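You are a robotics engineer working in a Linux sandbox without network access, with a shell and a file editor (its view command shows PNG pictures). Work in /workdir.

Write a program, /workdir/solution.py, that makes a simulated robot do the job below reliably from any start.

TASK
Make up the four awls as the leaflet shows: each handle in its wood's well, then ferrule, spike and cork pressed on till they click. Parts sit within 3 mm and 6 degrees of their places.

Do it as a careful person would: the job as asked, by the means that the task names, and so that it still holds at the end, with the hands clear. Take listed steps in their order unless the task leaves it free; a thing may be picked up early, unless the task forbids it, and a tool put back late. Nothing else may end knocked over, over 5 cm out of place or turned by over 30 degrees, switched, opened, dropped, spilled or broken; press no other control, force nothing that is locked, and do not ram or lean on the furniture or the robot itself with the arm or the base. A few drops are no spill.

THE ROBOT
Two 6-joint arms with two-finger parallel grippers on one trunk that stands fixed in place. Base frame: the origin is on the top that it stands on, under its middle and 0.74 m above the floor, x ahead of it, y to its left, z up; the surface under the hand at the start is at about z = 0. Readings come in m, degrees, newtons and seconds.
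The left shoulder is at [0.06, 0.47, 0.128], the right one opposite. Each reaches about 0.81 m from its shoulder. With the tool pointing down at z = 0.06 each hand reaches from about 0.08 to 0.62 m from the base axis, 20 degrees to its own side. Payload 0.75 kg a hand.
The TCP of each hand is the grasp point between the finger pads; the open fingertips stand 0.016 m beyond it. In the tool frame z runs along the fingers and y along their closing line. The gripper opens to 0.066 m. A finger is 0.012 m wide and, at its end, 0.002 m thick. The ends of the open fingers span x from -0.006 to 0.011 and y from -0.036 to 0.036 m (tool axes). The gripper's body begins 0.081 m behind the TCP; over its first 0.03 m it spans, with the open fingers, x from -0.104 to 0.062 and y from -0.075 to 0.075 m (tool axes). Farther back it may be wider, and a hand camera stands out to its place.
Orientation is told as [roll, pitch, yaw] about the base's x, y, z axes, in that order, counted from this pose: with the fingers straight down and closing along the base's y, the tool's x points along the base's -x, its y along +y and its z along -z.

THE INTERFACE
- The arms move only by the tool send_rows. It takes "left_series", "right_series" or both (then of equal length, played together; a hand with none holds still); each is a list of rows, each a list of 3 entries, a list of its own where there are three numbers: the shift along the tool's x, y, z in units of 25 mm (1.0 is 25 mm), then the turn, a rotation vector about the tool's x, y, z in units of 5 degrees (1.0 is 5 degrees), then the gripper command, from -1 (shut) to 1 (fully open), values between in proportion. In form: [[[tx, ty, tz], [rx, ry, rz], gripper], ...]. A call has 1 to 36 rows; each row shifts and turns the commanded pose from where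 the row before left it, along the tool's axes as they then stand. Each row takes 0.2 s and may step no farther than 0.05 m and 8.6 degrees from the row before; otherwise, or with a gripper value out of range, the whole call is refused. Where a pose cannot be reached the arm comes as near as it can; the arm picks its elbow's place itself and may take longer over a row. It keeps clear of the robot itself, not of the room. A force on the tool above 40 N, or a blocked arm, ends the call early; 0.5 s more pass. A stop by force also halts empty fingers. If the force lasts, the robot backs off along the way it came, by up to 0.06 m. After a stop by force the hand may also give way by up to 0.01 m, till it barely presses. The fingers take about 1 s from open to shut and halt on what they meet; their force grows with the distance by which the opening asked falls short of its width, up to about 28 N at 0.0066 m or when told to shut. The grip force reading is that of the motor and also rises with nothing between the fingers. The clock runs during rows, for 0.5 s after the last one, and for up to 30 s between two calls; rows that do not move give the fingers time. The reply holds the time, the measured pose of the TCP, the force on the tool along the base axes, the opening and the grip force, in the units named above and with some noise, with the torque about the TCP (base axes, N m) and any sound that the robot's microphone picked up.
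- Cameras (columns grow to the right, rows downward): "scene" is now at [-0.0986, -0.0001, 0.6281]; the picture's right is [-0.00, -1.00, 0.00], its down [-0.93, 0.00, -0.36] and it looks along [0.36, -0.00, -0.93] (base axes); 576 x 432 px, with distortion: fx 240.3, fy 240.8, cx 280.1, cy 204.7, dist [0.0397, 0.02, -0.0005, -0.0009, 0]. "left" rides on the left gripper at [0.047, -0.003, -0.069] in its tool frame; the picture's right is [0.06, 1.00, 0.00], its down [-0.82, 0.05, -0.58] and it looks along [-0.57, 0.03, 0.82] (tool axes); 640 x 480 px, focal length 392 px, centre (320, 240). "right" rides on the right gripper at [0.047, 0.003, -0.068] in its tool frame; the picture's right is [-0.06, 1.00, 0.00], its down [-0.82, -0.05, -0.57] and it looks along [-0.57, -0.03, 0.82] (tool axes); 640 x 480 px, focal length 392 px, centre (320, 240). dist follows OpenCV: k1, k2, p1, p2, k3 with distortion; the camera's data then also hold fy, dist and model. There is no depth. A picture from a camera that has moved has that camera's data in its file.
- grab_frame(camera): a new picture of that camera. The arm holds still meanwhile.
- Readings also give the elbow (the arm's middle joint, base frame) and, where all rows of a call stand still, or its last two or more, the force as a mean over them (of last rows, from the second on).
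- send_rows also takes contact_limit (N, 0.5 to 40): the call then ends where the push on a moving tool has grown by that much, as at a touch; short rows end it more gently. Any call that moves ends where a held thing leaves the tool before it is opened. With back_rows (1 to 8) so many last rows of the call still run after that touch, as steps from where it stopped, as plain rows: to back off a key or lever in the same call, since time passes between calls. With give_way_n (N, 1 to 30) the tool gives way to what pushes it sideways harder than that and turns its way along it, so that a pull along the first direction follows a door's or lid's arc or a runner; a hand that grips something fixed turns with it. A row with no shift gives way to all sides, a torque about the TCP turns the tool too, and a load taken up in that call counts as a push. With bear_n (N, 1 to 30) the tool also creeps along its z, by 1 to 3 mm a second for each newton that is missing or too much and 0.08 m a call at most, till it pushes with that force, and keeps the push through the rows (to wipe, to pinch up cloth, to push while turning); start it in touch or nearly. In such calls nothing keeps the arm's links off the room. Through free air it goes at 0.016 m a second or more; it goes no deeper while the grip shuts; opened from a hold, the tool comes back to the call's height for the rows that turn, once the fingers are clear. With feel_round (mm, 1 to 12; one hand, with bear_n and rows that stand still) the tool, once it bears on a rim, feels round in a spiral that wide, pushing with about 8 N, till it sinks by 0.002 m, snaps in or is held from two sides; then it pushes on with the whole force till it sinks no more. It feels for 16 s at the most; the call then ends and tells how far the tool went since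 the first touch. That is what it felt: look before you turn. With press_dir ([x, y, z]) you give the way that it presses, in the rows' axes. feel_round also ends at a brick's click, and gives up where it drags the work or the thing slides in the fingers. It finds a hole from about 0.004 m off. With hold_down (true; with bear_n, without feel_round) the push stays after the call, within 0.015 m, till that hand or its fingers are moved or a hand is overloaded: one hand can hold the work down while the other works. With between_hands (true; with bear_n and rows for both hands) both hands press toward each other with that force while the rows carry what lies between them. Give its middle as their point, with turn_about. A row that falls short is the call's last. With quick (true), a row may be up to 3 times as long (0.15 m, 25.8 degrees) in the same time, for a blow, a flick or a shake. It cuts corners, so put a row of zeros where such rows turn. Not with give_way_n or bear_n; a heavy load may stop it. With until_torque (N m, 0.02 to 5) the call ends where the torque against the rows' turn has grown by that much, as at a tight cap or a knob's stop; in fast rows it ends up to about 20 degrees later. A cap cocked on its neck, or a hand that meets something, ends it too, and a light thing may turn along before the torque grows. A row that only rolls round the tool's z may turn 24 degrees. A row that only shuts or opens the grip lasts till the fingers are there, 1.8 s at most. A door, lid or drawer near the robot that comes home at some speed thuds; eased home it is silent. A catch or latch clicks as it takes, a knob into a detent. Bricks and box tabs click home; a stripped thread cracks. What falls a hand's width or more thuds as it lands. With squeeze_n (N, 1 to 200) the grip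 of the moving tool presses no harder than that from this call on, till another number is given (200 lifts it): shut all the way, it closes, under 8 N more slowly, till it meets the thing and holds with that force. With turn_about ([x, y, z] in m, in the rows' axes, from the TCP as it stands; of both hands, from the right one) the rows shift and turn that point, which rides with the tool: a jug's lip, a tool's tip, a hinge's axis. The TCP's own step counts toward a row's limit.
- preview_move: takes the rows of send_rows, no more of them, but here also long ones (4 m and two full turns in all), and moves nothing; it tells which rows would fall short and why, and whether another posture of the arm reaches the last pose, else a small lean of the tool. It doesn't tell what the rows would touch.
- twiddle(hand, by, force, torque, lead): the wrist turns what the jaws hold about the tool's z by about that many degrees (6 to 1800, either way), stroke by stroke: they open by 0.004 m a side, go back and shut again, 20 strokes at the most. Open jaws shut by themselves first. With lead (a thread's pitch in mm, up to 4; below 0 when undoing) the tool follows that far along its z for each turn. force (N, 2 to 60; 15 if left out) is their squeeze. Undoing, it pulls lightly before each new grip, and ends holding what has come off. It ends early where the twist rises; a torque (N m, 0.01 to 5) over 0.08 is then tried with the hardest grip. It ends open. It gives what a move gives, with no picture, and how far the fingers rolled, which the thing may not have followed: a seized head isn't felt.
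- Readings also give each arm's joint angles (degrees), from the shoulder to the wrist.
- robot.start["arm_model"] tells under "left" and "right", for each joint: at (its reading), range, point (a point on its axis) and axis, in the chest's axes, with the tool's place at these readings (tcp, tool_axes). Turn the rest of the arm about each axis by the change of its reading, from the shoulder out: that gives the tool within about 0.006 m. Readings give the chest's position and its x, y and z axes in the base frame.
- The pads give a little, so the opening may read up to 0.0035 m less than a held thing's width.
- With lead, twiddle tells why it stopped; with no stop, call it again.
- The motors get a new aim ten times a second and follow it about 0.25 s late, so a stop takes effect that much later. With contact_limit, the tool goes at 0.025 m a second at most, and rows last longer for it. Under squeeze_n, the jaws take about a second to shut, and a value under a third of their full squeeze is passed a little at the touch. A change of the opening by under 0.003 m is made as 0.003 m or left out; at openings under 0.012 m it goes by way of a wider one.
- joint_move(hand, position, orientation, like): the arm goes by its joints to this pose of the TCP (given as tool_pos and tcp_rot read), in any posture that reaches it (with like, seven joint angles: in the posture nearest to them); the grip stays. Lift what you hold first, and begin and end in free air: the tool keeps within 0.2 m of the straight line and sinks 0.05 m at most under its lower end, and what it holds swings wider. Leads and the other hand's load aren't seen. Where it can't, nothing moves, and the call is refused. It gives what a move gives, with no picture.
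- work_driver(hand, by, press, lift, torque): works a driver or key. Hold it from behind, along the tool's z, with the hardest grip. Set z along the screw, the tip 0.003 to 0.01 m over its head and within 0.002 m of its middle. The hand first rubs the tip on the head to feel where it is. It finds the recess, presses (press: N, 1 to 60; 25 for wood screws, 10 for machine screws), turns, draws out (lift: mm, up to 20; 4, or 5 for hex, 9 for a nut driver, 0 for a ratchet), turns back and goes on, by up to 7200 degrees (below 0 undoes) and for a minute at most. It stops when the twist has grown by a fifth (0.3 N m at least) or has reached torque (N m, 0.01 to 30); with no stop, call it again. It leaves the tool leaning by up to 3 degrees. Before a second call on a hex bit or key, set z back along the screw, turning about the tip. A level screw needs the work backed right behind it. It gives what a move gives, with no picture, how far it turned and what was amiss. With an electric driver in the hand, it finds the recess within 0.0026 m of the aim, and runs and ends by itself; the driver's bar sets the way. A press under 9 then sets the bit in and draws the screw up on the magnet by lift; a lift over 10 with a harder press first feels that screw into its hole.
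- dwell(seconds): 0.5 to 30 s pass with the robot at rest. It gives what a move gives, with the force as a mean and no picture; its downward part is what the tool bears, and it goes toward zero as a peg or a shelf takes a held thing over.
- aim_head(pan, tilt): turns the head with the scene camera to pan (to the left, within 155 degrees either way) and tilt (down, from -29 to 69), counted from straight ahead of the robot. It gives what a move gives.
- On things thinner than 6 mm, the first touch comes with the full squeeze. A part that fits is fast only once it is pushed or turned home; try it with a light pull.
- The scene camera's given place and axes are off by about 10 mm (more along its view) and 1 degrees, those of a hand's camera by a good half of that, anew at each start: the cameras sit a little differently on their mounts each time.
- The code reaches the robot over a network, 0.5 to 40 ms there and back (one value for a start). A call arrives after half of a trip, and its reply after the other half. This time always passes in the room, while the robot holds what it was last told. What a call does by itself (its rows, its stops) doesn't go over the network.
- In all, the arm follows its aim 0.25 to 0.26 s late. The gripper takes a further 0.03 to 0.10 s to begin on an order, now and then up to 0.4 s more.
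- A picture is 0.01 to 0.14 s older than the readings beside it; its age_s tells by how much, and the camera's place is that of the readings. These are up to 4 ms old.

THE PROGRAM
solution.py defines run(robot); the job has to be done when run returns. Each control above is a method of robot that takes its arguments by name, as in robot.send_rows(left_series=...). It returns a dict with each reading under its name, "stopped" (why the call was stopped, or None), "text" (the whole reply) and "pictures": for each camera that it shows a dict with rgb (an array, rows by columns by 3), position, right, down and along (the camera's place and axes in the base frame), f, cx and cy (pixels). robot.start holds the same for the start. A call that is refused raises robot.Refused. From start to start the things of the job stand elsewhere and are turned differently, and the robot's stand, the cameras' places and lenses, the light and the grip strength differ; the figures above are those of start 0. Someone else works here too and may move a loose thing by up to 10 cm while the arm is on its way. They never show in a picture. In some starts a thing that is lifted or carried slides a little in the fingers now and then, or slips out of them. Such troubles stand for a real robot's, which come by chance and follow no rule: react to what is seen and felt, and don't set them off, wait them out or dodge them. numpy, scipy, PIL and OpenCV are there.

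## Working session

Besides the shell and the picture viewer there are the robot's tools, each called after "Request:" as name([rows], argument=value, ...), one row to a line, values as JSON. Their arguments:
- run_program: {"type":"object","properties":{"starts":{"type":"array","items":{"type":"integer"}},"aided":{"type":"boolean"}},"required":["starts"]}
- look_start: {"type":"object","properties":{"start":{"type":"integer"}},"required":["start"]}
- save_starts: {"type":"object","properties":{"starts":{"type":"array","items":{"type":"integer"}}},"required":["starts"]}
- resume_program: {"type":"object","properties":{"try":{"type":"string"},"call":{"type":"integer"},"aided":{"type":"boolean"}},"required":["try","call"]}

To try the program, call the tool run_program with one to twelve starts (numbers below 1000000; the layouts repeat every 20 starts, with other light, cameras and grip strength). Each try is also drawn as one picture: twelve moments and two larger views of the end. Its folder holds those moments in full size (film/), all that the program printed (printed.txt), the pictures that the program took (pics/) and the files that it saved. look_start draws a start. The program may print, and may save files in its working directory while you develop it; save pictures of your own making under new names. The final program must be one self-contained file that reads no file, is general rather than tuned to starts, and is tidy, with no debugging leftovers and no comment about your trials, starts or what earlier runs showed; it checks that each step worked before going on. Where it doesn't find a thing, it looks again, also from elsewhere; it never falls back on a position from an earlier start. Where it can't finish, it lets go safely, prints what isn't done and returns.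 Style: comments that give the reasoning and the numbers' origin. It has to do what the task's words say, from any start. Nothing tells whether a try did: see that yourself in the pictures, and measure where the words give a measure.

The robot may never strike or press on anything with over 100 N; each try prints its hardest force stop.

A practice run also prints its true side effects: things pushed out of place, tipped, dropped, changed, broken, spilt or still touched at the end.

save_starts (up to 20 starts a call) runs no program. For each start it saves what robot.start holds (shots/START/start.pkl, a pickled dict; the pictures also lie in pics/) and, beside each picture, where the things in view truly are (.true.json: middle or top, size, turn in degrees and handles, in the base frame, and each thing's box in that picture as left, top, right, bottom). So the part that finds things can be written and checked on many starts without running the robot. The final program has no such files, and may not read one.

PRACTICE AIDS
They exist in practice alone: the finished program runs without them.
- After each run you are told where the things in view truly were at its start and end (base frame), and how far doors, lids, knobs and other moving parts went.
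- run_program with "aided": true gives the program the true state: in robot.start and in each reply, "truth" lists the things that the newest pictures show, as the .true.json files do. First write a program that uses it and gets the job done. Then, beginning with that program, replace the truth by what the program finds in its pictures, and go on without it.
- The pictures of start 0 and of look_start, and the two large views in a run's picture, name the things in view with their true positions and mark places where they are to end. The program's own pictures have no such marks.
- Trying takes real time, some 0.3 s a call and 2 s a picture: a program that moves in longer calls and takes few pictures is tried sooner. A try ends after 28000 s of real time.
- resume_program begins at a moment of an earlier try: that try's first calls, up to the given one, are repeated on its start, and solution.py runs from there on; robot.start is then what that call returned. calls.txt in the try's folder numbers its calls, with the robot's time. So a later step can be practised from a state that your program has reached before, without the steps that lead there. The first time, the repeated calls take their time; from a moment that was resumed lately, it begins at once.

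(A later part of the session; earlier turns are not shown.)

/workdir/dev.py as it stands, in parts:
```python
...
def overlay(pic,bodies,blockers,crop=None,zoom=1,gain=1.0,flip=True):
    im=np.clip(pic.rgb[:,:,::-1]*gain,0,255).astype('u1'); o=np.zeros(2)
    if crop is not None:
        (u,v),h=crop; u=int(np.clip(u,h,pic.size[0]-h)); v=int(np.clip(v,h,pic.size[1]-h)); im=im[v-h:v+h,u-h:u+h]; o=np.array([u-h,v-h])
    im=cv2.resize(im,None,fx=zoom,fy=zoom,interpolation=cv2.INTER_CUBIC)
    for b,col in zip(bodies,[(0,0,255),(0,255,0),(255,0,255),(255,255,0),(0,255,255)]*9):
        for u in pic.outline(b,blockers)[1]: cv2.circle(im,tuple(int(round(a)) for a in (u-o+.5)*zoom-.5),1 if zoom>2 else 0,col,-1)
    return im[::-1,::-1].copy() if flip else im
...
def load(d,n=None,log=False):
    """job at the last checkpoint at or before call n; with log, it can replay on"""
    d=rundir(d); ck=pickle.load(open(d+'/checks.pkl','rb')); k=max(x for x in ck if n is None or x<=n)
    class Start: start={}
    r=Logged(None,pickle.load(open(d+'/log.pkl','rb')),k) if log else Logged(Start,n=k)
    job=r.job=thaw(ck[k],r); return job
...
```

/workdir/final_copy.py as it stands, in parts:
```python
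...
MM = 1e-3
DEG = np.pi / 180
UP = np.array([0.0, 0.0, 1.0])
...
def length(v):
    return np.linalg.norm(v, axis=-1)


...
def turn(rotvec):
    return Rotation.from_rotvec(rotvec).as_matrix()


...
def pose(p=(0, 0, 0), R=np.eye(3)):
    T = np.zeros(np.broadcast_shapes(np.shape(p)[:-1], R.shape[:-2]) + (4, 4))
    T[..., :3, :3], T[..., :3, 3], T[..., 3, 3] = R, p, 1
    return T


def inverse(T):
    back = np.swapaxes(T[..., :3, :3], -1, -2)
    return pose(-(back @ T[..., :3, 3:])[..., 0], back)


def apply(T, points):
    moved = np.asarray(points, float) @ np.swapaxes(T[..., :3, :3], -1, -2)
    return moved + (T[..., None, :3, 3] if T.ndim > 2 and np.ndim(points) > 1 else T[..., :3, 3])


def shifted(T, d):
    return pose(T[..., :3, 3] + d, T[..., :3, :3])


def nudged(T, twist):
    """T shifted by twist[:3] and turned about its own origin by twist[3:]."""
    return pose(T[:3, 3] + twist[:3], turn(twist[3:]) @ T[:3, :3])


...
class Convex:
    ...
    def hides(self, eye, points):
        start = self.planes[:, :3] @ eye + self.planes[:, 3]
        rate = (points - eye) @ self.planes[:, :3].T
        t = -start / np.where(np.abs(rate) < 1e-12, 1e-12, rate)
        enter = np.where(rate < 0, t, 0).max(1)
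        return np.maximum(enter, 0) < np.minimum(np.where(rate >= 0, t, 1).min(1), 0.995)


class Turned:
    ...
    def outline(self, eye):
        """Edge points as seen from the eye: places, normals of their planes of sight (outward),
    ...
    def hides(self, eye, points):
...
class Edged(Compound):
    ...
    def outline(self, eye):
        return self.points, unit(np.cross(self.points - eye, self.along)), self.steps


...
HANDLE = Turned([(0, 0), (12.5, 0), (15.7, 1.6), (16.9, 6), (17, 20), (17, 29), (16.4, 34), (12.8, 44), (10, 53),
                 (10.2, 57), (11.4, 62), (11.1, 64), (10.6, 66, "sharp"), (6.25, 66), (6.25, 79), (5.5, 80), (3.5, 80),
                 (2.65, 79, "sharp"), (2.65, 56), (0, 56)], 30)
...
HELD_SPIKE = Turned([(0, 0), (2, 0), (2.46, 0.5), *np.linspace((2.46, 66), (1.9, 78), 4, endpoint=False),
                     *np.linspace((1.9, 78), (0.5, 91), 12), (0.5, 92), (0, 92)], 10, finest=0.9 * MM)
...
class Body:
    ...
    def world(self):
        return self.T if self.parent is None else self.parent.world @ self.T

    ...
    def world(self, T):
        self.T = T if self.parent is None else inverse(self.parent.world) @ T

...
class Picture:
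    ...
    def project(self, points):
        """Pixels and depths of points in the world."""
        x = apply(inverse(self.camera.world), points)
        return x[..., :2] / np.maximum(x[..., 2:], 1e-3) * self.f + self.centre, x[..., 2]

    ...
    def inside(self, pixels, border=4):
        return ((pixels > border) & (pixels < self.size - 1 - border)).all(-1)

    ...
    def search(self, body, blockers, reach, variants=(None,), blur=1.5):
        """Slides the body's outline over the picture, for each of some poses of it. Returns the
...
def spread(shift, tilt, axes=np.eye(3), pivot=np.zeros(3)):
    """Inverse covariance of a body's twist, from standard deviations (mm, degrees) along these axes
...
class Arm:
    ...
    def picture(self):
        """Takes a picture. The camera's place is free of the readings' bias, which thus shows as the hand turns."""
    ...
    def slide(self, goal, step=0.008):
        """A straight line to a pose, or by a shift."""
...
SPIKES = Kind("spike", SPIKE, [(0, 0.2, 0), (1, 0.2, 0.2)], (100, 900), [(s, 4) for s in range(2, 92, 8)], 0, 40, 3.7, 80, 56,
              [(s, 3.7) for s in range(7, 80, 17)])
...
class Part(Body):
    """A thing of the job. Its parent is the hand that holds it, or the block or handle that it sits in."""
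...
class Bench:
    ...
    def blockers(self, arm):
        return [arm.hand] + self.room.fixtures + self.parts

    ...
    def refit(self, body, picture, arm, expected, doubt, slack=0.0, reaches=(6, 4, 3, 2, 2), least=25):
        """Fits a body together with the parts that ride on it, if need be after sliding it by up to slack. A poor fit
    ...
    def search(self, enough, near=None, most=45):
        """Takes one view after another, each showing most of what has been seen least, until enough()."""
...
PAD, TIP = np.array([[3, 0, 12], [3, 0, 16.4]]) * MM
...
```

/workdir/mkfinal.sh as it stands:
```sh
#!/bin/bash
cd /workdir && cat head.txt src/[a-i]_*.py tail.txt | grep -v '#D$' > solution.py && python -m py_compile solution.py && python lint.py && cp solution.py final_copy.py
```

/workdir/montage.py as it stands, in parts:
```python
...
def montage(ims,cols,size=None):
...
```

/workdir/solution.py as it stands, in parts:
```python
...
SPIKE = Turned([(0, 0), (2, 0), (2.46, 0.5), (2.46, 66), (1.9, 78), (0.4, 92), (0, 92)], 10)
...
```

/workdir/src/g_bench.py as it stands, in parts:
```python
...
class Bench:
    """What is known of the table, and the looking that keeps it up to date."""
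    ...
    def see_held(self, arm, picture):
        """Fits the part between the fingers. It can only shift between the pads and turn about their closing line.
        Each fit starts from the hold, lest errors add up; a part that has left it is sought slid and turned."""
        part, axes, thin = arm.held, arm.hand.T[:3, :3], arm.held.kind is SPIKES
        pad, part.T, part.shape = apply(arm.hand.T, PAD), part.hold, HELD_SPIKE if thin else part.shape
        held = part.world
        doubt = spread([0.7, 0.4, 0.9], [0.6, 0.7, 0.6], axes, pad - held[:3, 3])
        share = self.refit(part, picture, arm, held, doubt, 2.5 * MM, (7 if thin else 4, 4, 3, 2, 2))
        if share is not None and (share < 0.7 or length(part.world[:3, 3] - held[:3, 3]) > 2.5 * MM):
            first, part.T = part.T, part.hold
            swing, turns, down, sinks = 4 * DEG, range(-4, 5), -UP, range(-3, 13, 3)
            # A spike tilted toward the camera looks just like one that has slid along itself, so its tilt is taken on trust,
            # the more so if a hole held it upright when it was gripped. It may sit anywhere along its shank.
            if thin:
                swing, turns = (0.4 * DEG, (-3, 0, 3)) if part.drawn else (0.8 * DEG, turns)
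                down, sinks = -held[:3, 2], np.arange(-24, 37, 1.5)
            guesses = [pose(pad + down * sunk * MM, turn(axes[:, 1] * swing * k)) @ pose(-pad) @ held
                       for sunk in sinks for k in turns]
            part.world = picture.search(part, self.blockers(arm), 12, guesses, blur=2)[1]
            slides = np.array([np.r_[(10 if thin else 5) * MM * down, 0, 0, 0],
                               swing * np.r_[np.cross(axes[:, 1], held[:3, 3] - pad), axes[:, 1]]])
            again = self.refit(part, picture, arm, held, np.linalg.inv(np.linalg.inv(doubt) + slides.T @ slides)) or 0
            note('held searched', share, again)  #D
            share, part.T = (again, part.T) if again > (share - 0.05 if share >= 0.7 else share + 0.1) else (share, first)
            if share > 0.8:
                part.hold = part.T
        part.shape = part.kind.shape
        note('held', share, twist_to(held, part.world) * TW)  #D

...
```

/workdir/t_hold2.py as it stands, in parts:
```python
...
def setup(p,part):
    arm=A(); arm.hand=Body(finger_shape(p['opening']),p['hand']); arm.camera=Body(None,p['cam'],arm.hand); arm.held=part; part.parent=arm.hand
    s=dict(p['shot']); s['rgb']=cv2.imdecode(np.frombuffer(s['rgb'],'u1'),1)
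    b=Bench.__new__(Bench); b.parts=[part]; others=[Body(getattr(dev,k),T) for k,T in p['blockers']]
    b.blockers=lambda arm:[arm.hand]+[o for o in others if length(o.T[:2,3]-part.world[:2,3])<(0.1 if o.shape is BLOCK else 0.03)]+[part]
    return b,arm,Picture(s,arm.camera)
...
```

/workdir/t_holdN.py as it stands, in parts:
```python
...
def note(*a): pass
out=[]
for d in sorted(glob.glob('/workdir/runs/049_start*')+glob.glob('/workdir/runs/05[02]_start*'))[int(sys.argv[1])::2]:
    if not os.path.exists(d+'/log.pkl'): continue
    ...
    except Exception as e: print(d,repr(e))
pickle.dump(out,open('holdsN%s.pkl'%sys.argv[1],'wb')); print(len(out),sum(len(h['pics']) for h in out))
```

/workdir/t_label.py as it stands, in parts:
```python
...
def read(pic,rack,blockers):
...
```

```bash
cd /workdir && cat t_hold2.py | head -40; sed -e "s#glob.glob('/workdir/runs/049_start\*')+glob.glob('/workdir/runs/05\[02\]_start\*')#glob.glob('/workdir/runs/05[24]_start*')#; s#holdsN%s#holdsM%s#" t_holdN.py > t_holdM.py; (time ./py t_holdM.py 0) 2>&1 | tail -4 & (./py t_holdM.py 1) | tail -2; wait; ./py - <<'E'
import pickle
for f in ('holdsN0','holdsN1'): print(sorted({h['run'] for h in pickle.load(open('/workdir/'+f+'.pkl','rb'))}))
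E
```

```text
from dev import *
import dev
dev.note=lambda *a: None
H=pickle.load(open('holds0.pkl','rb'))+pickle.load(open('holds1.pkl','rb')); H.sort(key=lambda h:(h['run'],h['pics'][0]['n'] if h['pics'] else 0))
class A: pass
def setup(p,part):
    arm=A(); arm.hand=Body(finger_shape(p['opening']),p['hand']); arm.camera=Body(None,p['cam'],arm.hand); arm.held=part; part.parent=arm.hand
    s=dict(p['shot']); s['rgb']=cv2.imdecode(np.frombuffer(s['rgb'],'u1'),1)
    b=Bench.__new__(Bench); b.parts=[part]; others=[Body(getattr(dev,k),T) for k,T in p['blockers']]
    b.blockers=lambda arm:[arm.hand]+[o for o in others if length(o.T[:2,3]-part.world[:2,3])<(0.1 if o.shape is BLOCK else 0.03)]+[part]
    return b,arm,Picture(s,arm.camera)
def evaluate(f,which=lambda h:True):
    R=[]
    for i,h in enumerate(H):
        if not which(h): continue
        part=Part(SPIKES,h['hold']); part.hold=h['hold']; rows=[]
        for p in h['pics']:
            b,arm,pic=setup(p,part); share=f(b,arm,pic); T=part.world
            px=pic.project(apply(T,np.array([[0,0,0],[0,0,0.092]])))[0]
            t=p['truth']; err=(part.middle-t['centre'])/MM if t and length(part.middle-t['centre'])<0.03 else np.full(3,np.nan)
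            footz=(T[2,3]-t['foot_top_z'][0])/MM if t and np.isfinite(err[0]) else np.nan
            rows.append([i,p['n'],share or 0,*px.ravel(),*err,footz,T[2,3]/MM,angle_between(T[:3,2],UP)/DEG,t['tilt'] if t else np.nan])
        R.append(np.array(rows).reshape(-1,14))
    return R
def report(R,show=True):
    X=np.vstack(R); ok=np.isfinite(X[:,7]); up=ok&(X[:,13]<30)
    jump=np.concatenate([np.abs(np.diff(r[:,4])) for r in R])
    print('pics',len(X),'share',np.percentile(X[:,2],[1,5,50]),'|foot z err|',np.percentile(np.abs(X[up,10]),[50,90,97,99]),'>2.5:',(np.abs(X[up,10])>2.5).sum(),'foot px jumps',np.percentile(jump,[50,90,97]),'>4px',(jump>4).sum())
    for r in R:
        if not len(r): continue
        bad=(np.abs(r[:,10])>2.5)&(r[:,13]<30)
        if show and (bad.any() or np.ptp(r[:,4])>6): print(int(r[0,0]),H[int(r[0,0])]['run'],int(r[0,1]),'footpx',' '.join('%.0f'%x for x in r[:14,4]-r[0,4]),'| zerr',' '.join('%.0f'%x for x in r[:14,10] if np.isfinite(x)))
if __name__=='__main__':
    R=evaluate(Bench.see_held); pickle.dump(R,open('/tmp/R0.pkl','wb')); report(R)

real	0m8.715s
user	0m7.699s
sys	0m0.590s
32 144
['049_start123', '049_start133', '049_start135', '049_start137', '049_start139', '050_start140', '050_start142', '050_start144', '050_start146', '050_start148', '050_start150', '052_start152', '052_start154', '052_start156', '052_start158', '052_start160', '052_start162']
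['049_start132', '049_start134', '049_start136', '049_start138', '049_start84', '050_start141', '050_start143', '050_start145', '050_start147', '050_start149', '050_start151', '052_start153', '052_start155', '052_start157', '052_start159', '052_start161', '052_start163']
```

```bash
cd /workdir && cat > t_hold9.py <<'E'
from t_hold2 import *
H+=sorted(pickle.load(open('holdsN0.pkl','rb'))+pickle.load(open('holdsN1.pkl','rb'))+[h for f in '01' for h in pickle.load(open('holdsM%s.pkl'%f,'rb')) if h['run'].startswith('054')],key=lambda h:(h['run'],h['pics'][0]['n'] if h['pics'] else 0))
def ends(part,picture,blockers):
    P=apply(part.world,np.outer([-1*MM,part.shape.height],UP))
    ok=picture.inside(picture.project(P)[0])
    for o in blockers:
        if o is not part: ok&=~o.hides(picture.eye,P)
    return ok
if __name__=='__main__':
    rows=[]
    for i,h in enumerate(H):
        if not h['pics']: continue
        part=Part(SPIKES,h['hold']); part.hold=h['hold']; part.shape=HELD_SPIKE
        b,arm,pic=setup(h['pics'][0],part); e=ends(part,pic,b.blockers(arm))
        pts=pic.outline(part,b.blockers(arm))[0]; z=apply(inverse(part.world),pts)[:,2]/MM
        rows.append([i,np.degrees(np.arctan2(part.T[0,2],-part.T[2,2])),*e,pic.project(part.world[:3,3])[0][1],z.max() if len(z) else 0,(z>66).sum(),len(z)])
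    R=np.array(rows,float); pickle.dump(R,open('/tmp/vis.pkl','wb'))
    for s in range(-60,65,5):
        m=np.abs(R[:,1]-s)<=2.5
        if m.any(): print(s,m.sum(),'foot vis %.2f tip vis %.2f foot row %.0f..%.0f zmax'%(R[m,2].mean(),R[m,3].mean(),R[m,4].min(),R[m,4].max()),np.percentile(R[m,5],[0,25,50,100]),'taper pts',np.percentile(R[m,6],[0,25,50,100]),'n',np.median(R[m,7]))
E
./py t_hold9.py
```

```text
-50 20 foot vis 0.90 tip vis 0.90 foot row 5..63 zmax [49.62 92.00 92.00 92.00] taper pts [ 0.00 38.00 38.00 39.00] n 79.0
-45 1 foot vis 1.00 tip vis 1.00 foot row 50..50 zmax [92.00 92.00 92.00 92.00] taper pts [38.00 38.00 38.00 38.00] n 78.0
-40 15 foot vis 1.00 tip vis 0.80 foot row 25..83 zmax [80.95 92.00 92.00 92.00] taper pts [14.00 38.00 38.00 39.00] n 79.0
-35 38 foot vis 1.00 tip vis 0.87 foot row 35..95 zmax [70.50 92.00 92.00 92.00] taper pts [ 2.00 38.00 38.00 39.00] n 81.0
-30 33 foot vis 1.00 tip vis 0.79 foot row 41..108 zmax [84.50 92.00 92.00 92.00] taper pts [20.00 38.00 38.00 38.00] n 80.0
-25 36 foot vis 1.00 tip vis 0.72 foot row 55..109 zmax [79.77 90.41 92.00 92.00] taper pts [12.00 30.75 38.00 39.00] n 79.0
-20 61 foot vis 1.00 tip vis 0.80 foot row 63..113 zmax [82.14 92.00 92.00 92.00] taper pts [10.00 38.00 38.00 39.00] n 79.0
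-15 42 foot vis 1.00 tip vis 0.90 foot row 76..132 zmax [79.77 92.00 92.00 92.00] taper pts [13.00 38.00 38.00 41.00] n 79.0
-10 43 foot vis 1.00 tip vis 0.86 foot row 92..136 zmax [86.86 92.00 92.00 92.00] taper pts [24.00 38.00 38.00 42.00] n 78.0
-5 46 foot vis 1.00 tip vis 0.96 foot row 102..151 zmax [89.23 92.00 92.00 92.00] taper pts [29.00 38.00 38.00 41.00] n 77.0
0 65 foot vis 1.00 tip vis 0.97 foot row 110..162 zmax [85.68 92.00 92.00 92.00] taper pts [23.00 38.00 38.00 42.00] n 76.0
5 5 foot vis 1.00 tip vis 1.00 foot row 130..160 zmax [92.00 92.00 92.00 92.00] taper pts [38.00 38.00 38.00 40.00] n 75.0
15 2 foot vis 1.00 tip vis 1.00 foot row 172..175 zmax [92.00 92.00 92.00 92.00] taper pts [41.00 41.00 41.00 41.00] n 67.5
25 1 foot vis 0.00 tip vis 1.00 foot row 182..182 zmax [92.00 92.00 92.00 92.00] taper pts [46.00 46.00 46.00 46.00] n 78.0
30 1 foot vis 0.00 tip vis 1.00 foot row 217..217 zmax [92.00 92.00 92.00 92.00] taper pts [42.00 42.00 42.00 42.00] n 74.0
40 1 foot vis 1.00 tip vis 1.00 foot row 204..204 zmax [92.00 92.00 92.00 92.00] taper pts [40.00 40.00 40.00 40.00] n 65.0
45 17 foot vis 0.82 tip vis 0.71 foot row 202..229 zmax [78.59 91.50 92.00 92.00] taper pts [11.00 33.00 38.00 40.00] n 61.0
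50 1 foot vis 1.00 tip vis 0.00 foot row 211..211 zmax [82.14 82.14 82.14 82.14] taper pts [16.00 16.00 16.00 16.00] n 43.0
60 2 foot vis 1.00 tip vis 0.00 foot row 248..270 zmax [86.86 86.86 86.86 86.86] taper pts [23.00 23.25 23.50 24.00] n 54.0
```

```bash
cd /workdir && cat > t_hold10.py <<'E'
from t_hold9 import *
def make(need=False,adopt=0.8):
    def see_held(self, arm, picture):
        part, axes = arm.held, arm.hand.T[:3, :3]; part.shape=HELD_SPIKE
        pad, part.T = apply(arm.hand.T, PAD), part.hold
        held = part.world
        doubt = spread([0.7, 0.4, 0.9], [0.6, 0.7, 0.6], axes, pad - held[:3, 3])
        share = self.refit(part, picture, arm, held, doubt, 2.5 * MM, (7,4,3,2,2))
        if share is not None and (share < 0.7 or length(part.world[:3, 3] - held[:3, 3]) > 2.5 * MM):
            first, part.T = part.T, part.hold
            down = -held[:3, 2]; swing=0.4*DEG
            guesses = [pose(pad + down * sunk * MM, turn(axes[:, 1] * swing * k)) @ pose(-pad) @ held for sunk in np.arange(-24,37,1.5) for k in (-3,0,3)]
            part.world = picture.search(part, self.blockers(arm), 12, guesses, blur=2)[1]
            slides = np.array([np.r_[10 * MM * down, 0, 0, 0], swing * np.r_[np.cross(axes[:, 1], held[:3, 3] - pad), axes[:, 1]]])
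            again = self.refit(part, picture, arm, held, np.linalg.inv(np.linalg.inv(doubt) + slides.T @ slides)) or 0
            e=ends(part,picture,self.blockers(arm))
            if need==1 and not e.any(): again=0
            if need==2 and not (e[1] or (e[0] and not self.over)): again=0
            share, part.T = (again, part.T) if again > (share -0.05 if share >= 0.7 else share + 0.1) else (share, first)
            if share > adopt: part.hold = part.T
        return share
    return see_held
V=dict(cur=make(),need=make(1),need2=make(2))
class Mask:
    def __init__(s,pic,row): s.pic,s.row=pic,row
    def hides(s,eye,P): return s.pic.project(P)[0][...,1]>s.row
def run1(f,h,hide,slide=None):
    part=Part(SPIKES,h['hold']); part.hold=h['hold']; rows=[]; row=None
    for k,p in enumerate(h['pics'][:3] if slide else h['pics'][:8]):
        if slide and k==slide[1]: part.hold=part.hold@pose(slide[0]*MM*UP)
        b,arm,pic=setup(p,part); t=p['truth']
        b.over=any(o.shape is HANDLE and length(o.T[:3,3]+0.08*UP-part.world[:3,3])<0.025 for o in b.blockers(arm) if o is not part and o is not arm.hand)
        if hide:
            if row is None: row=int(pic.project(apply(part.world,0.058*UP))[0][1])
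            pic.rgb[row:]=np.array([18,18,20])+np.random.RandomState(k).randn(*pic.rgb[row:].shape)*1.5
            bl=b.blockers; m=Mask(pic,row); b.blockers=lambda arm: bl(arm)+[m]
        share=f(b,arm,pic)
        z=(part.world[2,3]-t['foot_top_z'][0])/MM if t and length(part.middle-t['centre'])<0.05 and t['tilt']<30 else np.nan
        rows.append([share or 0,*part.T[:3,3]/MM,*part.T[:3,2],z,*pic.project(part.world[:3,3])[0]])
    return np.array(rows).reshape(-1,10)
if __name__=='__main__':
    for k in sys.argv[1:]:
        name,hide=k.split('.'); t=time.time(); R=[run1(V[name],h,int(hide)) for h in H]
        S={s:[run1(V[name],h,int(hide),s) for h in H[::7]] for s in ((4,1),(10,1),(-6,1),(6,2))}
        pickle.dump((R,S),open('/tmp/Y_%s.pkl'%k,'wb')); print(k,time.time()-t,flush=True)
E
(./py t_hold10.py cur.0 cur.1 need2.1 > /tmp/a.txt 2>&1 & ./py t_hold10.py need.0 need.1 need2.0 > /tmp/b.txt 2>&1; wait); cat /tmp/a.txt /tmp/b.txt
```

```text
Still running in the background as job /tmp/bash_jobs.1000/e8ce1fc735a1 (pid 21529).
```

```bash
cd /workdir && cat /tmp/a.txt /tmp/b.txt; cat > t_hold11.py <<'E'
import pickle,numpy as np,sys,glob
np.set_printoptions(precision=1,suppress=True,linewidth=200)
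Z={f[7:-4]:pickle.load(open(f,'rb')) for f in sorted(glob.glob('/tmp/Y_*.pkl'))}
R0=Z['cur.0'][0]; n=len(R0); ODD={7,12,17,33,143,159,258,34}
ref={i:np.median(R0[i][:4],0) for i in range(n) if len(R0[i])>=3}
def lat(r,i):
    d=r[:,1:4]-ref[i][1:4]; a=ref[i][4:7]/np.linalg.norm(ref[i][4:7]); al=d@a
    return np.linalg.norm(d-al[:,None]*a,axis=1),al
for k,(R,S) in Z.items():
    sel=[i for i in ref if i not in ODD and len(R[i])>=4]
    L=np.concatenate([lat(R[i][2:],i)[0] for i in sel]); A=[lat(R[i][2:],i)[1] for i in sel]; AA=np.concatenate(A)
    z=np.concatenate([R[i][2:,7] for i in sel]); z=z[np.isfinite(z)]
    print(k,len(sel),len(L),'lat>1.2',(L>1.2).sum(),'>2',(L>2).sum(),'| along +2.5 %d -2.5 %d  -8 %d +8 %d'%((AA>2.5).sum(),(AA<-2.5).sum(),(AA<-8).sum(),(AA>8).sum()),'holds hit',sum((np.abs(a)>2.5).any() for a in A),'| zerr>2.5',(np.abs(z)>2.5).sum(),'of',len(z))
    out=[]
    for s,rows in S.items():
        E=np.array([[x[0] for x in lat(r[-1:],i)] for i,r in zip(range(0,n,7),rows) if i in sel])
        out.append('%s lat %d along %d'%(s,(E[:,0]>1.2).sum(),(np.abs(E[:,1])>2.5).sum()))
    print('   slides of',len(E),out)
E
./py t_hold11.py
```

```text
cur.0 325.8944194316864
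cur.1 129.5003228187561
need2.1 133.91310811042786
need.0 326.25771975517273
need.1 128.23385047912598
need2.0 298.28737473487854
cur.0 416 960 lat>1.2 11 >2 0 | along +2.5 0 -2.5 4  -8 4 +8 0 holds hit 1 | zerr>2.5 11 of 848
   slides of 60 ['(4, 1) lat 2 along 9', '(10, 1) lat 2 along 6', '(-6, 1) lat 3 along 40', '(6, 2) lat 5 along 16']
cur.1 416 960 lat>1.2 21 >2 3 | along +2.5 1 -2.5 6  -8 4 +8 0 holds hit 4 | zerr>2.5 16 of 848
   slides of 60 ['(4, 1) lat 17 along 57', '(10, 1) lat 4 along 55', '(-6, 1) lat 2 along 55', '(6, 2) lat 16 along 57']
need.0 416 960 lat>1.2 11 >2 0 | along +2.5 4 -2.5 0  -8 0 +8 4 holds hit 1 | zerr>2.5 7 of 848
   slides of 60 ['(4, 1) lat 2 along 9', '(10, 1) lat 2 along 7', '(-6, 1) lat 3 along 41', '(6, 2) lat 5 along 16']
need.1 416 960 lat>1.2 21 >2 3 | along +2.5 5 -2.5 1  -8 0 +8 4 holds hit 3 | zerr>2.5 11 of 848
   slides of 60 ['(4, 1) lat 17 along 57', '(10, 1) lat 4 along 56', '(-6, 1) lat 2 along 56', '(6, 2) lat 17 along 59']
need2.0 416 960 lat>1.2 11 >2 0 | along +2.5 4 -2.5 0  -8 0 +8 4 holds hit 1 | zerr>2.5 7 of 848
   slides of 60 ['(4, 1) lat 3 along 10', '(10, 1) lat 2 along 8', '(-6, 1) lat 3 along 43', '(6, 2) lat 5 along 20']
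need2.1 416 960 lat>1.2 21 >2 3 | along +2.5 5 -2.5 1  -8 0 +8 4 holds hit 3 | zerr>2.5 11 of 848
   slides of 60 ['(4, 1) lat 18 along 58', '(10, 1) lat 5 along 58', '(-6, 1) lat 2 along 56', '(6, 2) lat 18 along 60']
```

```bash
cd /workdir && cat > t_hold12.py <<'E'
from t_hold10 import *
hs=[h for h in H if h['run']=='054_start171']; print([[p['n'] for p in h['pics']] for h in hs])
h=hs[1]; ps=h['pics']
def swap(p,n):
    im=cv2.imread(glob.glob('runs/053_start171/pics/%03d_right.png'%n)[0])[:,:,::-1]
    return dict(p,shot=dict(p['shot'],rgb=cv2.imencode('.png',im)[1].tobytes()),truth=None,n=n)
hover=ps[1]
seq=[swap(ps[0],497),swap(ps[1],500),swap(ps[2],502),swap(ps[-1],508)]+[swap(hover,n) for n in (516,522,524,526,528,533,546,548)]+[swap(ps[-1],555),swap(hover,559),swap(ps[2],561),swap(ps[-1],575),swap(hover,587),swap(ps[2],589)]
if __name__=='__main__':
  for name in sys.argv[1:]:
    part=Part(SPIKES,h['hold']); part.hold=h['hold']; ims=[]
    for p in seq:
        b,arm,pic=setup(p,part); b.over=False; part.hold=h['hold'] if os.environ.get('FRESH') else part.hold; share=V[name](b,arm,pic)
        print(name,p['n'],share,(inverse(h['hold'])@part.T)[:3,3]/MM,ends(part,pic,b.blockers(arm)))
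        ims.append(overlay(pic,[part,arm.hand],b.blockers(arm),gain=1.6)[100:,280:480])
    cv2.imwrite('v/m.png',montage(ims,9))
E
FRESH=1 ./py t_hold12.py cur
```

```text
[[418, 421, 423, 425, 427, 430], [465, 468, 470, 475], [508, 511, 513, 516], [552, 555, 557, 562]]
cur 497 0.8 [ 0.16 -0.02  0.13] [ True False]
cur 500 0.825 [ 0.10 -0.27  0.12] [ True False]
cur 502 0.6829268292682927 [ 0.07 -0.28 -0.09] [ True False]
cur 508 None [0.00 0.00 0.00] [False False]
cur 516 0.85 [ 0.18 -0.33  0.22] [ True False]
cur 522 0.7948717948717948 [ 0.22 -0.29  0.27] [ True False]
cur 524 0.8536585365853658 [-0.04 -0.81 -0.30] [ True False]
cur 526 0.8780487804878049 [-0.09 -0.80 -0.31] [ True False]
cur 528 0.7560975609756098 [ 0.12 -0.87 -0.15] [ True False]
cur 533 0.8292682926829268 [-0.12 -1.07 -0.51] [ True False]
cur 546 0.8 [ 0.69 -0.68 -2.78] [ True False]
cur 548 0.7857142857142857 [ 0.50 -0.49 -6.06] [ True False]
cur 555 None [0.00 0.00 0.00] [False False]
cur 559 0.7804878048780488 [ 0.66 -0.73 -2.51] [ True False]
cur 561 0.625 [ 0.54 -0.95 -0.25] [ True False]
cur 575 None [0.00 0.00 0.00] [False False]
cur 587 0.7804878048780488 [ 0.06 -1.30 -0.60] [ True False]
cur 589 0.9 [ 0.09 -1.40 -0.82] [ True False]
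```

View /workdir/v/m.png

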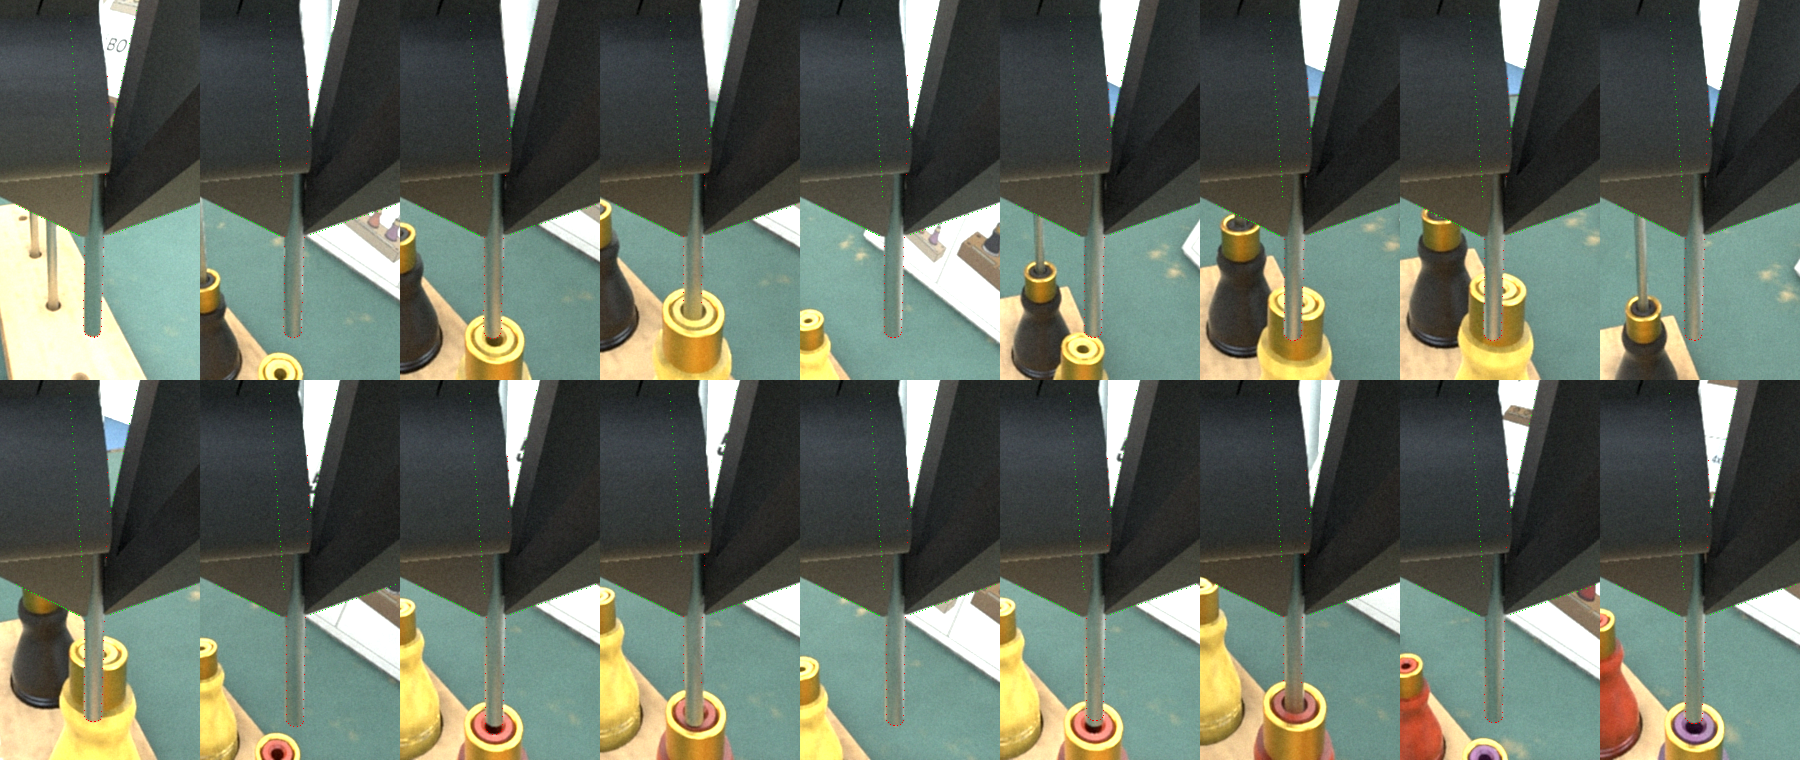

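```bash
cd /workdir && cat > t_hold13.py <<'E'
from t_hold12 import *
rs=np.random.RandomState(0)
for name in sys.argv[1:]:
  for k in (2,3,11,12,14,15):
    out=[]; rs=np.random.RandomState(0)
    for trial in range(16):
        p=dict(seq[k]); d=np.r_[rs.randn(2)*0.7,-rs.rand()*6]*MM; p['blockers']=[(n,shifted(T,d)) for n,T in p['blockers']]
        p['cam']=nudged(p['cam'],rs.randn(6)*np.repeat([0.15*MM,0.05*DEG],3))
        part=Part(SPIKES,h['hold']); part.hold=h['hold']@pose(rs.randn(3)*[.2,.2,.5]*MM); b,arm,pic=setup(p,part); b.over=True; share=V[name](b,arm,pic)
        out.append('%s/%.0f%s'%('-' if share is None else '%.0f'%(100*share),(inverse(h['hold'])@part.T)[2,3]/MM,''.join('ft'[j] for j in (0,1) if ends(part,pic,b.blockers(arm))[j])))
    print(name,p['n'],' '.join(out))
E
./py t_hold13.py cur need
```

```text
[[418, 421, 423, 425, 427, 430], [465, 468, 470, 475], [508, 511, 513, 516], [552, 555, 557, 562]]
cur 502 78/-0f 72/-1f 64/-0f 67/-0f 68/-0f 79/-31 76/-0f 78/0f 74/-0f 71/-0f 75/0f 71/0f 70/-1f 69/-1f 76/-0f 79/0f
cur 508 -/0 63/-1 60/-1 68/-0 76/-44t 56/-0 -/-0 -/1 79/-44 52/1 -/1 -/0 56/-1 -/-1 -/0 -/0
cur 548 86/1f 79/-7f 82/-3f 73/-1f 79/-6f 81/-6f 79/-6f 82/1f 81/1f 79/-7f 82/1f 81/-5f 72/-2f 75/-2f 85/-6f 79/-6f
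cur 555 -/0 77/-1 72/-0 -/-0 75/-41 70/-0 -/-0 -/1 -/0 73/1 -/1 80/-40 88/-39 -/-1 -/0 -/0
cur 561 70/-0f 82/-43t 80/-2f 78/-1f 78/-3f 78/-2f 66/-0f 76/-5f 61/-0f 77/-6f 62/0f 74/-1f 80/-2f 80/-2f 77/-3f 72/-0f
cur 575 -/0 -/-1 68/-0 72/-0 64/-0 81/-0 76/0 -/1 60/0 69/1 -/1 -/0 68/-1 -/-1 -/0 -/0
need 502 78/-0f 72/-1f 64/-0f 67/-0f 68/-0f 59/-1f 76/-0f 78/0f 74/-0f 71/-0f 75/0f 71/0f 70/-1f 69/-1f 76/-0f 79/0f
need 508 -/0 63/-1 60/-1 68/-0 76/-44t 56/-0 -/-0 -/1 68/0 52/1 -/1 -/0 56/-1 -/-1 -/0 -/0
need 548 86/1f 79/-7f 82/-3f 73/-1f 79/-6f 81/-6f 79/-6f 82/1f 81/1f 79/-7f 82/1f 81/-5f 72/-2f 75/-2f 85/-6f 79/-6f
need 555 -/0 77/-1 72/-0 -/-0 60/-0 70/-0 -/-0 -/1 -/0 73/1 -/1 56/0 50/-1 -/-1 -/0 -/0
need 561 70/-0f 82/-43t 80/-2f 78/-1f 78/-3f 78/-2f 66/-0f 76/-5f 61/-0f 77/-6f 62/0f 74/-1f 80/-2f 80/-2f 77/-3f 72/-0f
need 575 -/0 -/-1 68/-0 72/-0 64/-0 81/-0 76/0 -/1 60/0 69/1 -/1 -/0 68/-1 -/-1 -/0 -/0
```

```bash
cd /workdir && sed -n 120,128p src/f_find.py && python - <<'E'
s=open('t_hold10.py').read()
s=s.replace("            first, part.T = part.T, part.hold\n","            first, part.T = part.T, part.hold\n            e0=ends2(part,picture,self.blockers(arm))\n")
s=s.replace("np.arange(-24,37,1.5)","np.arange(-24,37 if need<3 else 31,1.5)")
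s=s.replace("            share, part.T = (again","            e2=ends2(part,picture,self.blockers(arm))\n            if need==3 and not (e2.any() and apply(inverse(part.T),PAD)[2]<72*MM): again=0\n            if need==4 and not (e2&e0).any(): again=0\n            share, part.T = (again")
s=s.replace("V=dict(cur=make(),","def ends2(part,picture,blockers):\n    z=apply(inverse(part.world),picture.outline(part,blockers)[0])[:,2]\n    return np.array([(z<0.6*MM).any(),(z>90*MM).any()])\nV=dict(shank=make(3),same=make(4),cur=make(),")
open('t_hold10.py','w').write(s)
s=open('t_hold13.py').read()
s=s.replace("range(16)","range(60)").replace("print(name,p['n'],' '.join(out))","print(name,p['n'],' '.join(o for o in out if abs(int(o.split('/')[1].strip('ft')))>7))").replace("(2,3,11,12,14,15)","(2,3,6,7,9,11,12,14,15,17)")
open('t_hold13.py','w').write(s)
E
(./py t_hold13.py cur shank > /tmp/a.txt & ./py t_hold13.py need same > /tmp/b.txt; wait); cat /tmp/a.txt /tmp/b.txt | grep -v '^\[\['
```

```text
    def on_end(self):
        return abs(self.slope) > 75 * DEG

    def fits(self, opening):
        """Whether shut fingers that read this opening can have it between them."""
        width = self.kind.width
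        return opening > width / 2 if self.makeshift else abs(opening - width) < min(2.5 * MM, width / 2)

    def turned_over(self):
cur 502 79/-31 86/-31
cur 508 76/-44t 79/-44 70/-39 77/-42 71/-42 70/-43 77/-44 78/-42t 83/-44 70/-42 63/-41 76/-41 75/-42 60/-41
cur 524 
cur 526 
cur 533 
cur 548 76/-9f
cur 555 75/-41 80/-40 88/-39 78/-41 85/-38 69/-40t
cur 561 82/-43t 81/-43t 72/-24 93/-22 85/-42 84/-21 76/-43 81/-43
cur 575 68/-41t 81/-38 77/-40 73/-34 80/-40
cur 589 
shank 502 
shank 508 
shank 524 
shank 526 
shank 533 
shank 548 76/-9f
shank 555 
shank 561 
shank 575 76/13f
shank 589 
need 502 
need 508 76/-44t 78/-42t
need 524 
need 526 
need 533 
need 548 76/-9f
need 555 69/-40t
need 561 82/-43t 81/-43t
need 575 68/-41t
need 589 
same 502 
same 508 
same 524 
same 526 
same 533 
same 548 76/-9f
same 555 
same 561 
same 575 
same 589 
```

```bash
cd /workdir && (./py t_hold10.py shank.0 > /tmp/a.txt 2>&1 & ./py t_hold10.py same.0 > /tmp/b.txt 2>&1; wait); ./py t_hold11.py | grep -A1 "\.0 "; cat > /tmp/df.py <<'E'
import pickle,numpy as np
np.set_printoptions(precision=1,suppress=True,linewidth=200)
Z={k:pickle.load(open('/tmp/Y_%s.0.pkl'%k,'rb'))[0] for k in ('cur','shank','same')}
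for i,r in enumerate(Z['cur']):
    if len(r) and any(np.abs(Z[k][i][:,1:4]-r[:,1:4]).max()>1.5 for k in Z):
        print(i)
        for k in Z: print('  ',k,'share',(100*Z[k][i][:,0]).round(),'zerr',Z[k][i][:,7],'z',Z[k][i][:,3])
E
./py /tmp/df.py
```

```text
cur.0 416 960 lat>1.2 11 >2 0 | along +2.5 0 -2.5 4  -8 4 +8 0 holds hit 1 | zerr>2.5 11 of 848
   slides of 60 ['(4, 1) lat 2 along 9', '(10, 1) lat 2 along 6', '(-6, 1) lat 3 along 40', '(6, 2) lat 5 along 16']
--
need.0 416 960 lat>1.2 11 >2 0 | along +2.5 4 -2.5 0  -8 0 +8 4 holds hit 1 | zerr>2.5 7 of 848
   slides of 60 ['(4, 1) lat 2 along 9', '(10, 1) lat 2 along 7', '(-6, 1) lat 3 along 41', '(6, 2) lat 5 along 16']
--
need2.0 416 960 lat>1.2 11 >2 0 | along +2.5 4 -2.5 0  -8 0 +8 4 holds hit 1 | zerr>2.5 7 of 848
   slides of 60 ['(4, 1) lat 3 along 10', '(10, 1) lat 2 along 8', '(-6, 1) lat 3 along 43', '(6, 2) lat 5 along 20']
--
same.0 416 960 lat>1.2 11 >2 0 | along +2.5 4 -2.5 0  -8 0 +8 4 holds hit 1 | zerr>2.5 7 of 848
   slides of 60 ['(4, 1) lat 2 along 9', '(10, 1) lat 2 along 5', '(-6, 1) lat 3 along 40', '(6, 2) lat 4 along 14']
shank.0 416 960 lat>1.2 11 >2 0 | along +2.5 4 -2.5 0  -8 0 +8 4 holds hit 1 | zerr>2.5 7 of 848
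   slides of 60 ['(4, 1) lat 2 along 9', '(10, 1) lat 2 along 5', '(-6, 1) lat 3 along 40', '(6, 2) lat 4 along 14']
7
   cur share [69. 43. 57. 63. 86. 80. 81. 85.] zerr [ 0.7 36.9  4.6  3.1 -0.2  0.3 -0.5 -0.1] z [85.6 50.1 80.7 82.8 85.5 85.3 85.3 85.4]
   shank share [65. 70. 41. 57. 43. 55. 51. 51.] zerr [ 9.4  6.1 37.1  8.  37.4 37.1 37.3 37. ] z [77.4 79.2 50.1 78.2 50.1 50.7 49.8 50.7]
   same share [65. 70. 60. 57. 67. 55. 51. 71.] zerr [ 9.4  6.1  4.5  8.   5.5 37.1 37.3  6. ] z [77.4 79.2 80.9 78.2 80.2 50.7 49.8 79.6]
17
   cur share [91. 78. 79. 86. 75. 79. 94. 86.] zerr [ 0.5  0.4  0.1 -0.3 -0.5  0.6 -0.3  0.4] z [84.  83.4 83.6 83.6 83.7 83.5 84.1 83.2]
   shank share [32. 75. 70. 74. 73. 41. 79. 71.] zerr [35.1  2.7  2.8  2.2  2.1 34.7  2.4  2.9] z [50.3 81.  81.  81.  81.  50.3 81.2 80.5]
   same share [92. 79. 76. 89. 77. 82. 96. 87.] zerr [ 1.2  0.8  0.6  0.3 -0.1  0.9 -0.1  0.5] z [83.2 83.  83.2 82.9 83.3 83.1 83.8 82.9]
143
   cur share [48. 54. 49. 53. 54. 63.] zerr [-22.1 -23.9 -23.4 -23.2 -23.4 -16.9] z [52.1 51.9 52.1 51.7 52.4 45.6]
   shank share [48. 54. 49. 53. 54. 63.] zerr [-22.1 -23.9 -23.4 -23.2 -23.4 -16.9] z [52.1 51.9 52.1 51.7 52.4 45.6]
   same share [48. 54. 49. 53. 54. 51.] zerr [-22.1 -23.9 -23.4 -23.2 -23.4 -23.4] z [52.1 51.9 52.1 51.7 52.4 52. ]
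427
   cur share [73. 94. 85. 76. 70.  0.] zerr [ -0.3  -1.1 -34.6 -35.1 -34.5 -34.9] z [36.3 35.9 58.6 59.2 58.8 58.6]
   shank share [73. 94. 64. 88. 88.  0.] zerr [-0.3 -1.1 -0.8 -0.9 -0.4 -0.4] z [36.3 35.9 36.2 36.  36.  36.2]
   same share [73. 94. 64. 88. 88.  0.] zerr [-0.3 -1.1 -0.8 -0.9 -0.4 -0.4] z [36.3 35.9 36.2 36.  36.  36.2]
```

```bash
cd /workdir && sed -i 's/37 if need<3 else 31/37/' t_hold10.py && cat > /tmp/few.py <<'E'
from t_hold10 import *
np.set_printoptions(precision=1,suppress=True,linewidth=200)
for i in (7,12,17,33,34,143,159,258,427):
    print(i,H[i]['run'],H[i]['pics'][0]['n'])
    for k in ('cur','same'):
        r=run1(V[k],H[i],0); print('  ',k,'share',(100*r[:,0]).round(),'zerr',r[:,7])
E
(./py /tmp/few.py > /tmp/a.txt & ./py t_hold13.py same > /tmp/b.txt; wait); cat /tmp/a.txt /tmp/b.txt | grep -v '^\[\['
```

```text
7 040_start19 652
   cur share [69.0 43.0 57.0 63.0 86.0 80.0 81.0 85.0] zerr [ 0.7 36.9  4.6  3.1 -0.2  0.3 -0.5 -0.1]
   same share [69.0 43.0 57.0 63.0 86.0 80.0 81.0 85.0] zerr [ 0.7 36.9  4.6  3.1 -0.2  0.3 -0.5 -0.1]
12 040_start21 881
   cur share [85.0 92.0 83.0 72.0 70.0 70.0 75.0 95.0] zerr [nan nan nan nan nan nan nan nan]
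   same share [85.0 92.0 83.0 72.0 70.0 70.0 75.0 95.0] zerr [nan nan nan nan nan nan nan nan]
17 040_start25 578
   cur share [91.0 78.0 79.0 86.0 75.0 79.0 94.0 86.0] zerr [ 0.5  0.4  0.1 -0.3 -0.5  0.6 -0.3  0.4]
   same share [91.0 78.0 79.0 86.0 75.0 79.0 94.0 86.0] zerr [ 0.5  0.4  0.1 -0.3 -0.5  0.6 -0.3  0.4]
33 040_start34 819
   cur share [54.0 74.0 79.0 75.0 72.0 80.0 55.0 77.0] zerr [ nan  4.8 -9.5  4.6  3.6 -4.7  3.8  1.5]
   same share [54.0 74.0 79.0 75.0 72.0 80.0 55.0 77.0] zerr [ nan  4.8 -9.5  4.6  3.6 -4.7  3.8  1.5]
34 040_start34 1134
   cur share [78.0 83.0 89.0 96.0] zerr [ nan  0.8  0.3 -0.3]
   same share [78.0 83.0 89.0 96.0] zerr [ nan  0.8  0.3 -0.3]
143 045_start68 1074
   cur share [48.0 54.0 49.0 53.0 54.0 63.0] zerr [-22.1 -23.9 -23.4 -23.2 -23.4 -16.9]
   same share [48.0 54.0 49.0 53.0 54.0 51.0] zerr [-22.1 -23.9 -23.4 -23.2 -23.4 -23.4]
159 045_start77 729
   cur share [88.0 70.0 81.0 80.0 78.0 85.0 80.0] zerr [3.5 2.2 2.9 2.4 3.6 3.1 3.7]
   same share [88.0 70.0 81.0 80.0 78.0 85.0 80.0] zerr [3.5 2.2 2.9 2.4 3.6 3.1 3.7]
258 048_start123 777
   cur share [79.0 65.0 82.0 90.0 81.0 78.0 75.0] zerr [nan nan nan nan nan nan nan]
   same share [79.0 65.0 82.0 90.0 81.0 78.0 75.0] zerr [nan nan nan nan nan nan nan]
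427 054_start171 418
   cur share [73.0 94.0 85.0 76.0 70.0  0.0] zerr [ -0.3  -1.1 -34.6 -35.1 -34.5 -34.9]
   same share [73.0 94.0 64.0 88.0 88.0  0.0] zerr [-0.3 -1.1 -0.8 -0.9 -0.4 -0.4]
same 502 
same 508 
same 524 
same 526 
same 533 
same 548 76/-9f
same 555 
same 561 
same 575 
same 589 
```

```bash
cd /workdir && python - <<'E'
p='src/g_bench.py'; s=open(p).read()
def sub(a,b):
    global s
    assert s.count(a)==1,a
    s=s.replace(a,b)
sub('''    def see_held(self, arm, picture):
''','''    def ends_in_view(self, arm, picture):
        """Whether the held spike's foot shows, and whether its point does."""
        heights = apply(inverse(arm.held.world), picture.outline(arm.held, self.blockers(arm))[0])[:, 2]
        return np.array([(heights < 0.6 * MM).any(), (heights > SPIKE.height - 2 * MM).any()])

    def see_held(self, arm, picture):
''')
sub('''            first, part.T = part.T, part.hold
''','''            first, part.T = part.T, part.hold
            ends = self.ends_in_view(arm, picture)
''')
sub('''            note('held searched', share, again)  #D
''','''            note('held searched', share, again)  #D
            # A bare shank fits any slide, and a finger's edge can pass for a taper: so one end must show before and after.
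            if thin and not (ends & self.ends_in_view(arm, picture)).any():
                again = 0
''')
open(p,'w').write(s)
E
cat > /tmp/few2.py <<'E'
from t_hold10 import *
np.set_printoptions(precision=1,suppress=True,linewidth=200)
for i in (7,17,143,427):
    r=run1(Bench.see_held,H[i],0); print(i,'share',(100*r[:,0]).round(),'zerr',r[:,7])
E
grep -n "drawn" src/*.py | cut -c1-140; ./py /tmp/few2.py; ./mkfinal.sh; diff old/final_2003.py solution.py; awk 'length>130' solution.py | wc -l; cp solution.py old/final_2115.py
```

```text
src/e_room.py:100:        drawn_in = [np.r_[q[0], np.radians([-25, 110]), (arm.q[3:] + goal[3:]) / 2] for q in (arm.q, goal)]
src/e_room.py:101:        routes += [[raised(arm.q, a), *drawn_in, raised(goal, b)] for a, b in rises if a and b]
src/f_find.py:105:        self.drawn = False  # whether it was gripped where it sat in something
src/g_bench.py:340:                swing, turns = (0.4 * DEG, (-3, 0, 3)) if part.drawn else (0.8 * DEG, turns)
src/h_plan.py:237:        """Any other part that cannot be taken is pinched any way round, and drawn along the table to where it can be
src/i_job.py:84:        part.drawn = bool(part.parent)
7 share [0.0 0.0 0.0 0.0 0.0 0.0 0.0 0.0] zerr [ 0.8 36.9  4.6  3.3  1.0  1.0  0.3  0.1]
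17 share [0.0 0.0 0.0 0.0 0.0 0.0 0.0 0.0] zerr [ 0.6  0.6  0.3 -0.1 -0.4  0.8 -0.1  0.5]
143 share [0.0 0.0 0.0 0.0 0.0 0.0] zerr [-10.2 -23.9 -15.1 -23.2 -23.4 -23.4]
427 share [0.0 0.0 0.0 0.0 0.0 0.0] zerr [-0.3 -1.1 -0.8 -0.9 -0.4 -0.4]
unused ['BOX_EDGES', 'run']
unused methods []
odd attrs []
1684a1685,1689
>     def ends_in_view(self, arm, picture):
>         """Whether the held spike's foot shows, and whether its point does."""
>         heights = apply(inverse(arm.held.world), picture.outline(arm.held, self.blockers(arm))[0])[:, 2]
>         return np.array([(heights < 0.6 * MM).any(), (heights > SPIKE.height - 2 * MM).any()])
> 
1694a1700
>             ends = self.ends_in_view(arm, picture)
1706a1713,1715
>             # A bare shank fits any slide, and a finger's edge can pass for a taper: so one end must show before and after.
>             if thin and not (ends & self.ends_in_view(arm, picture)).any():
>                 again = 0
0
```

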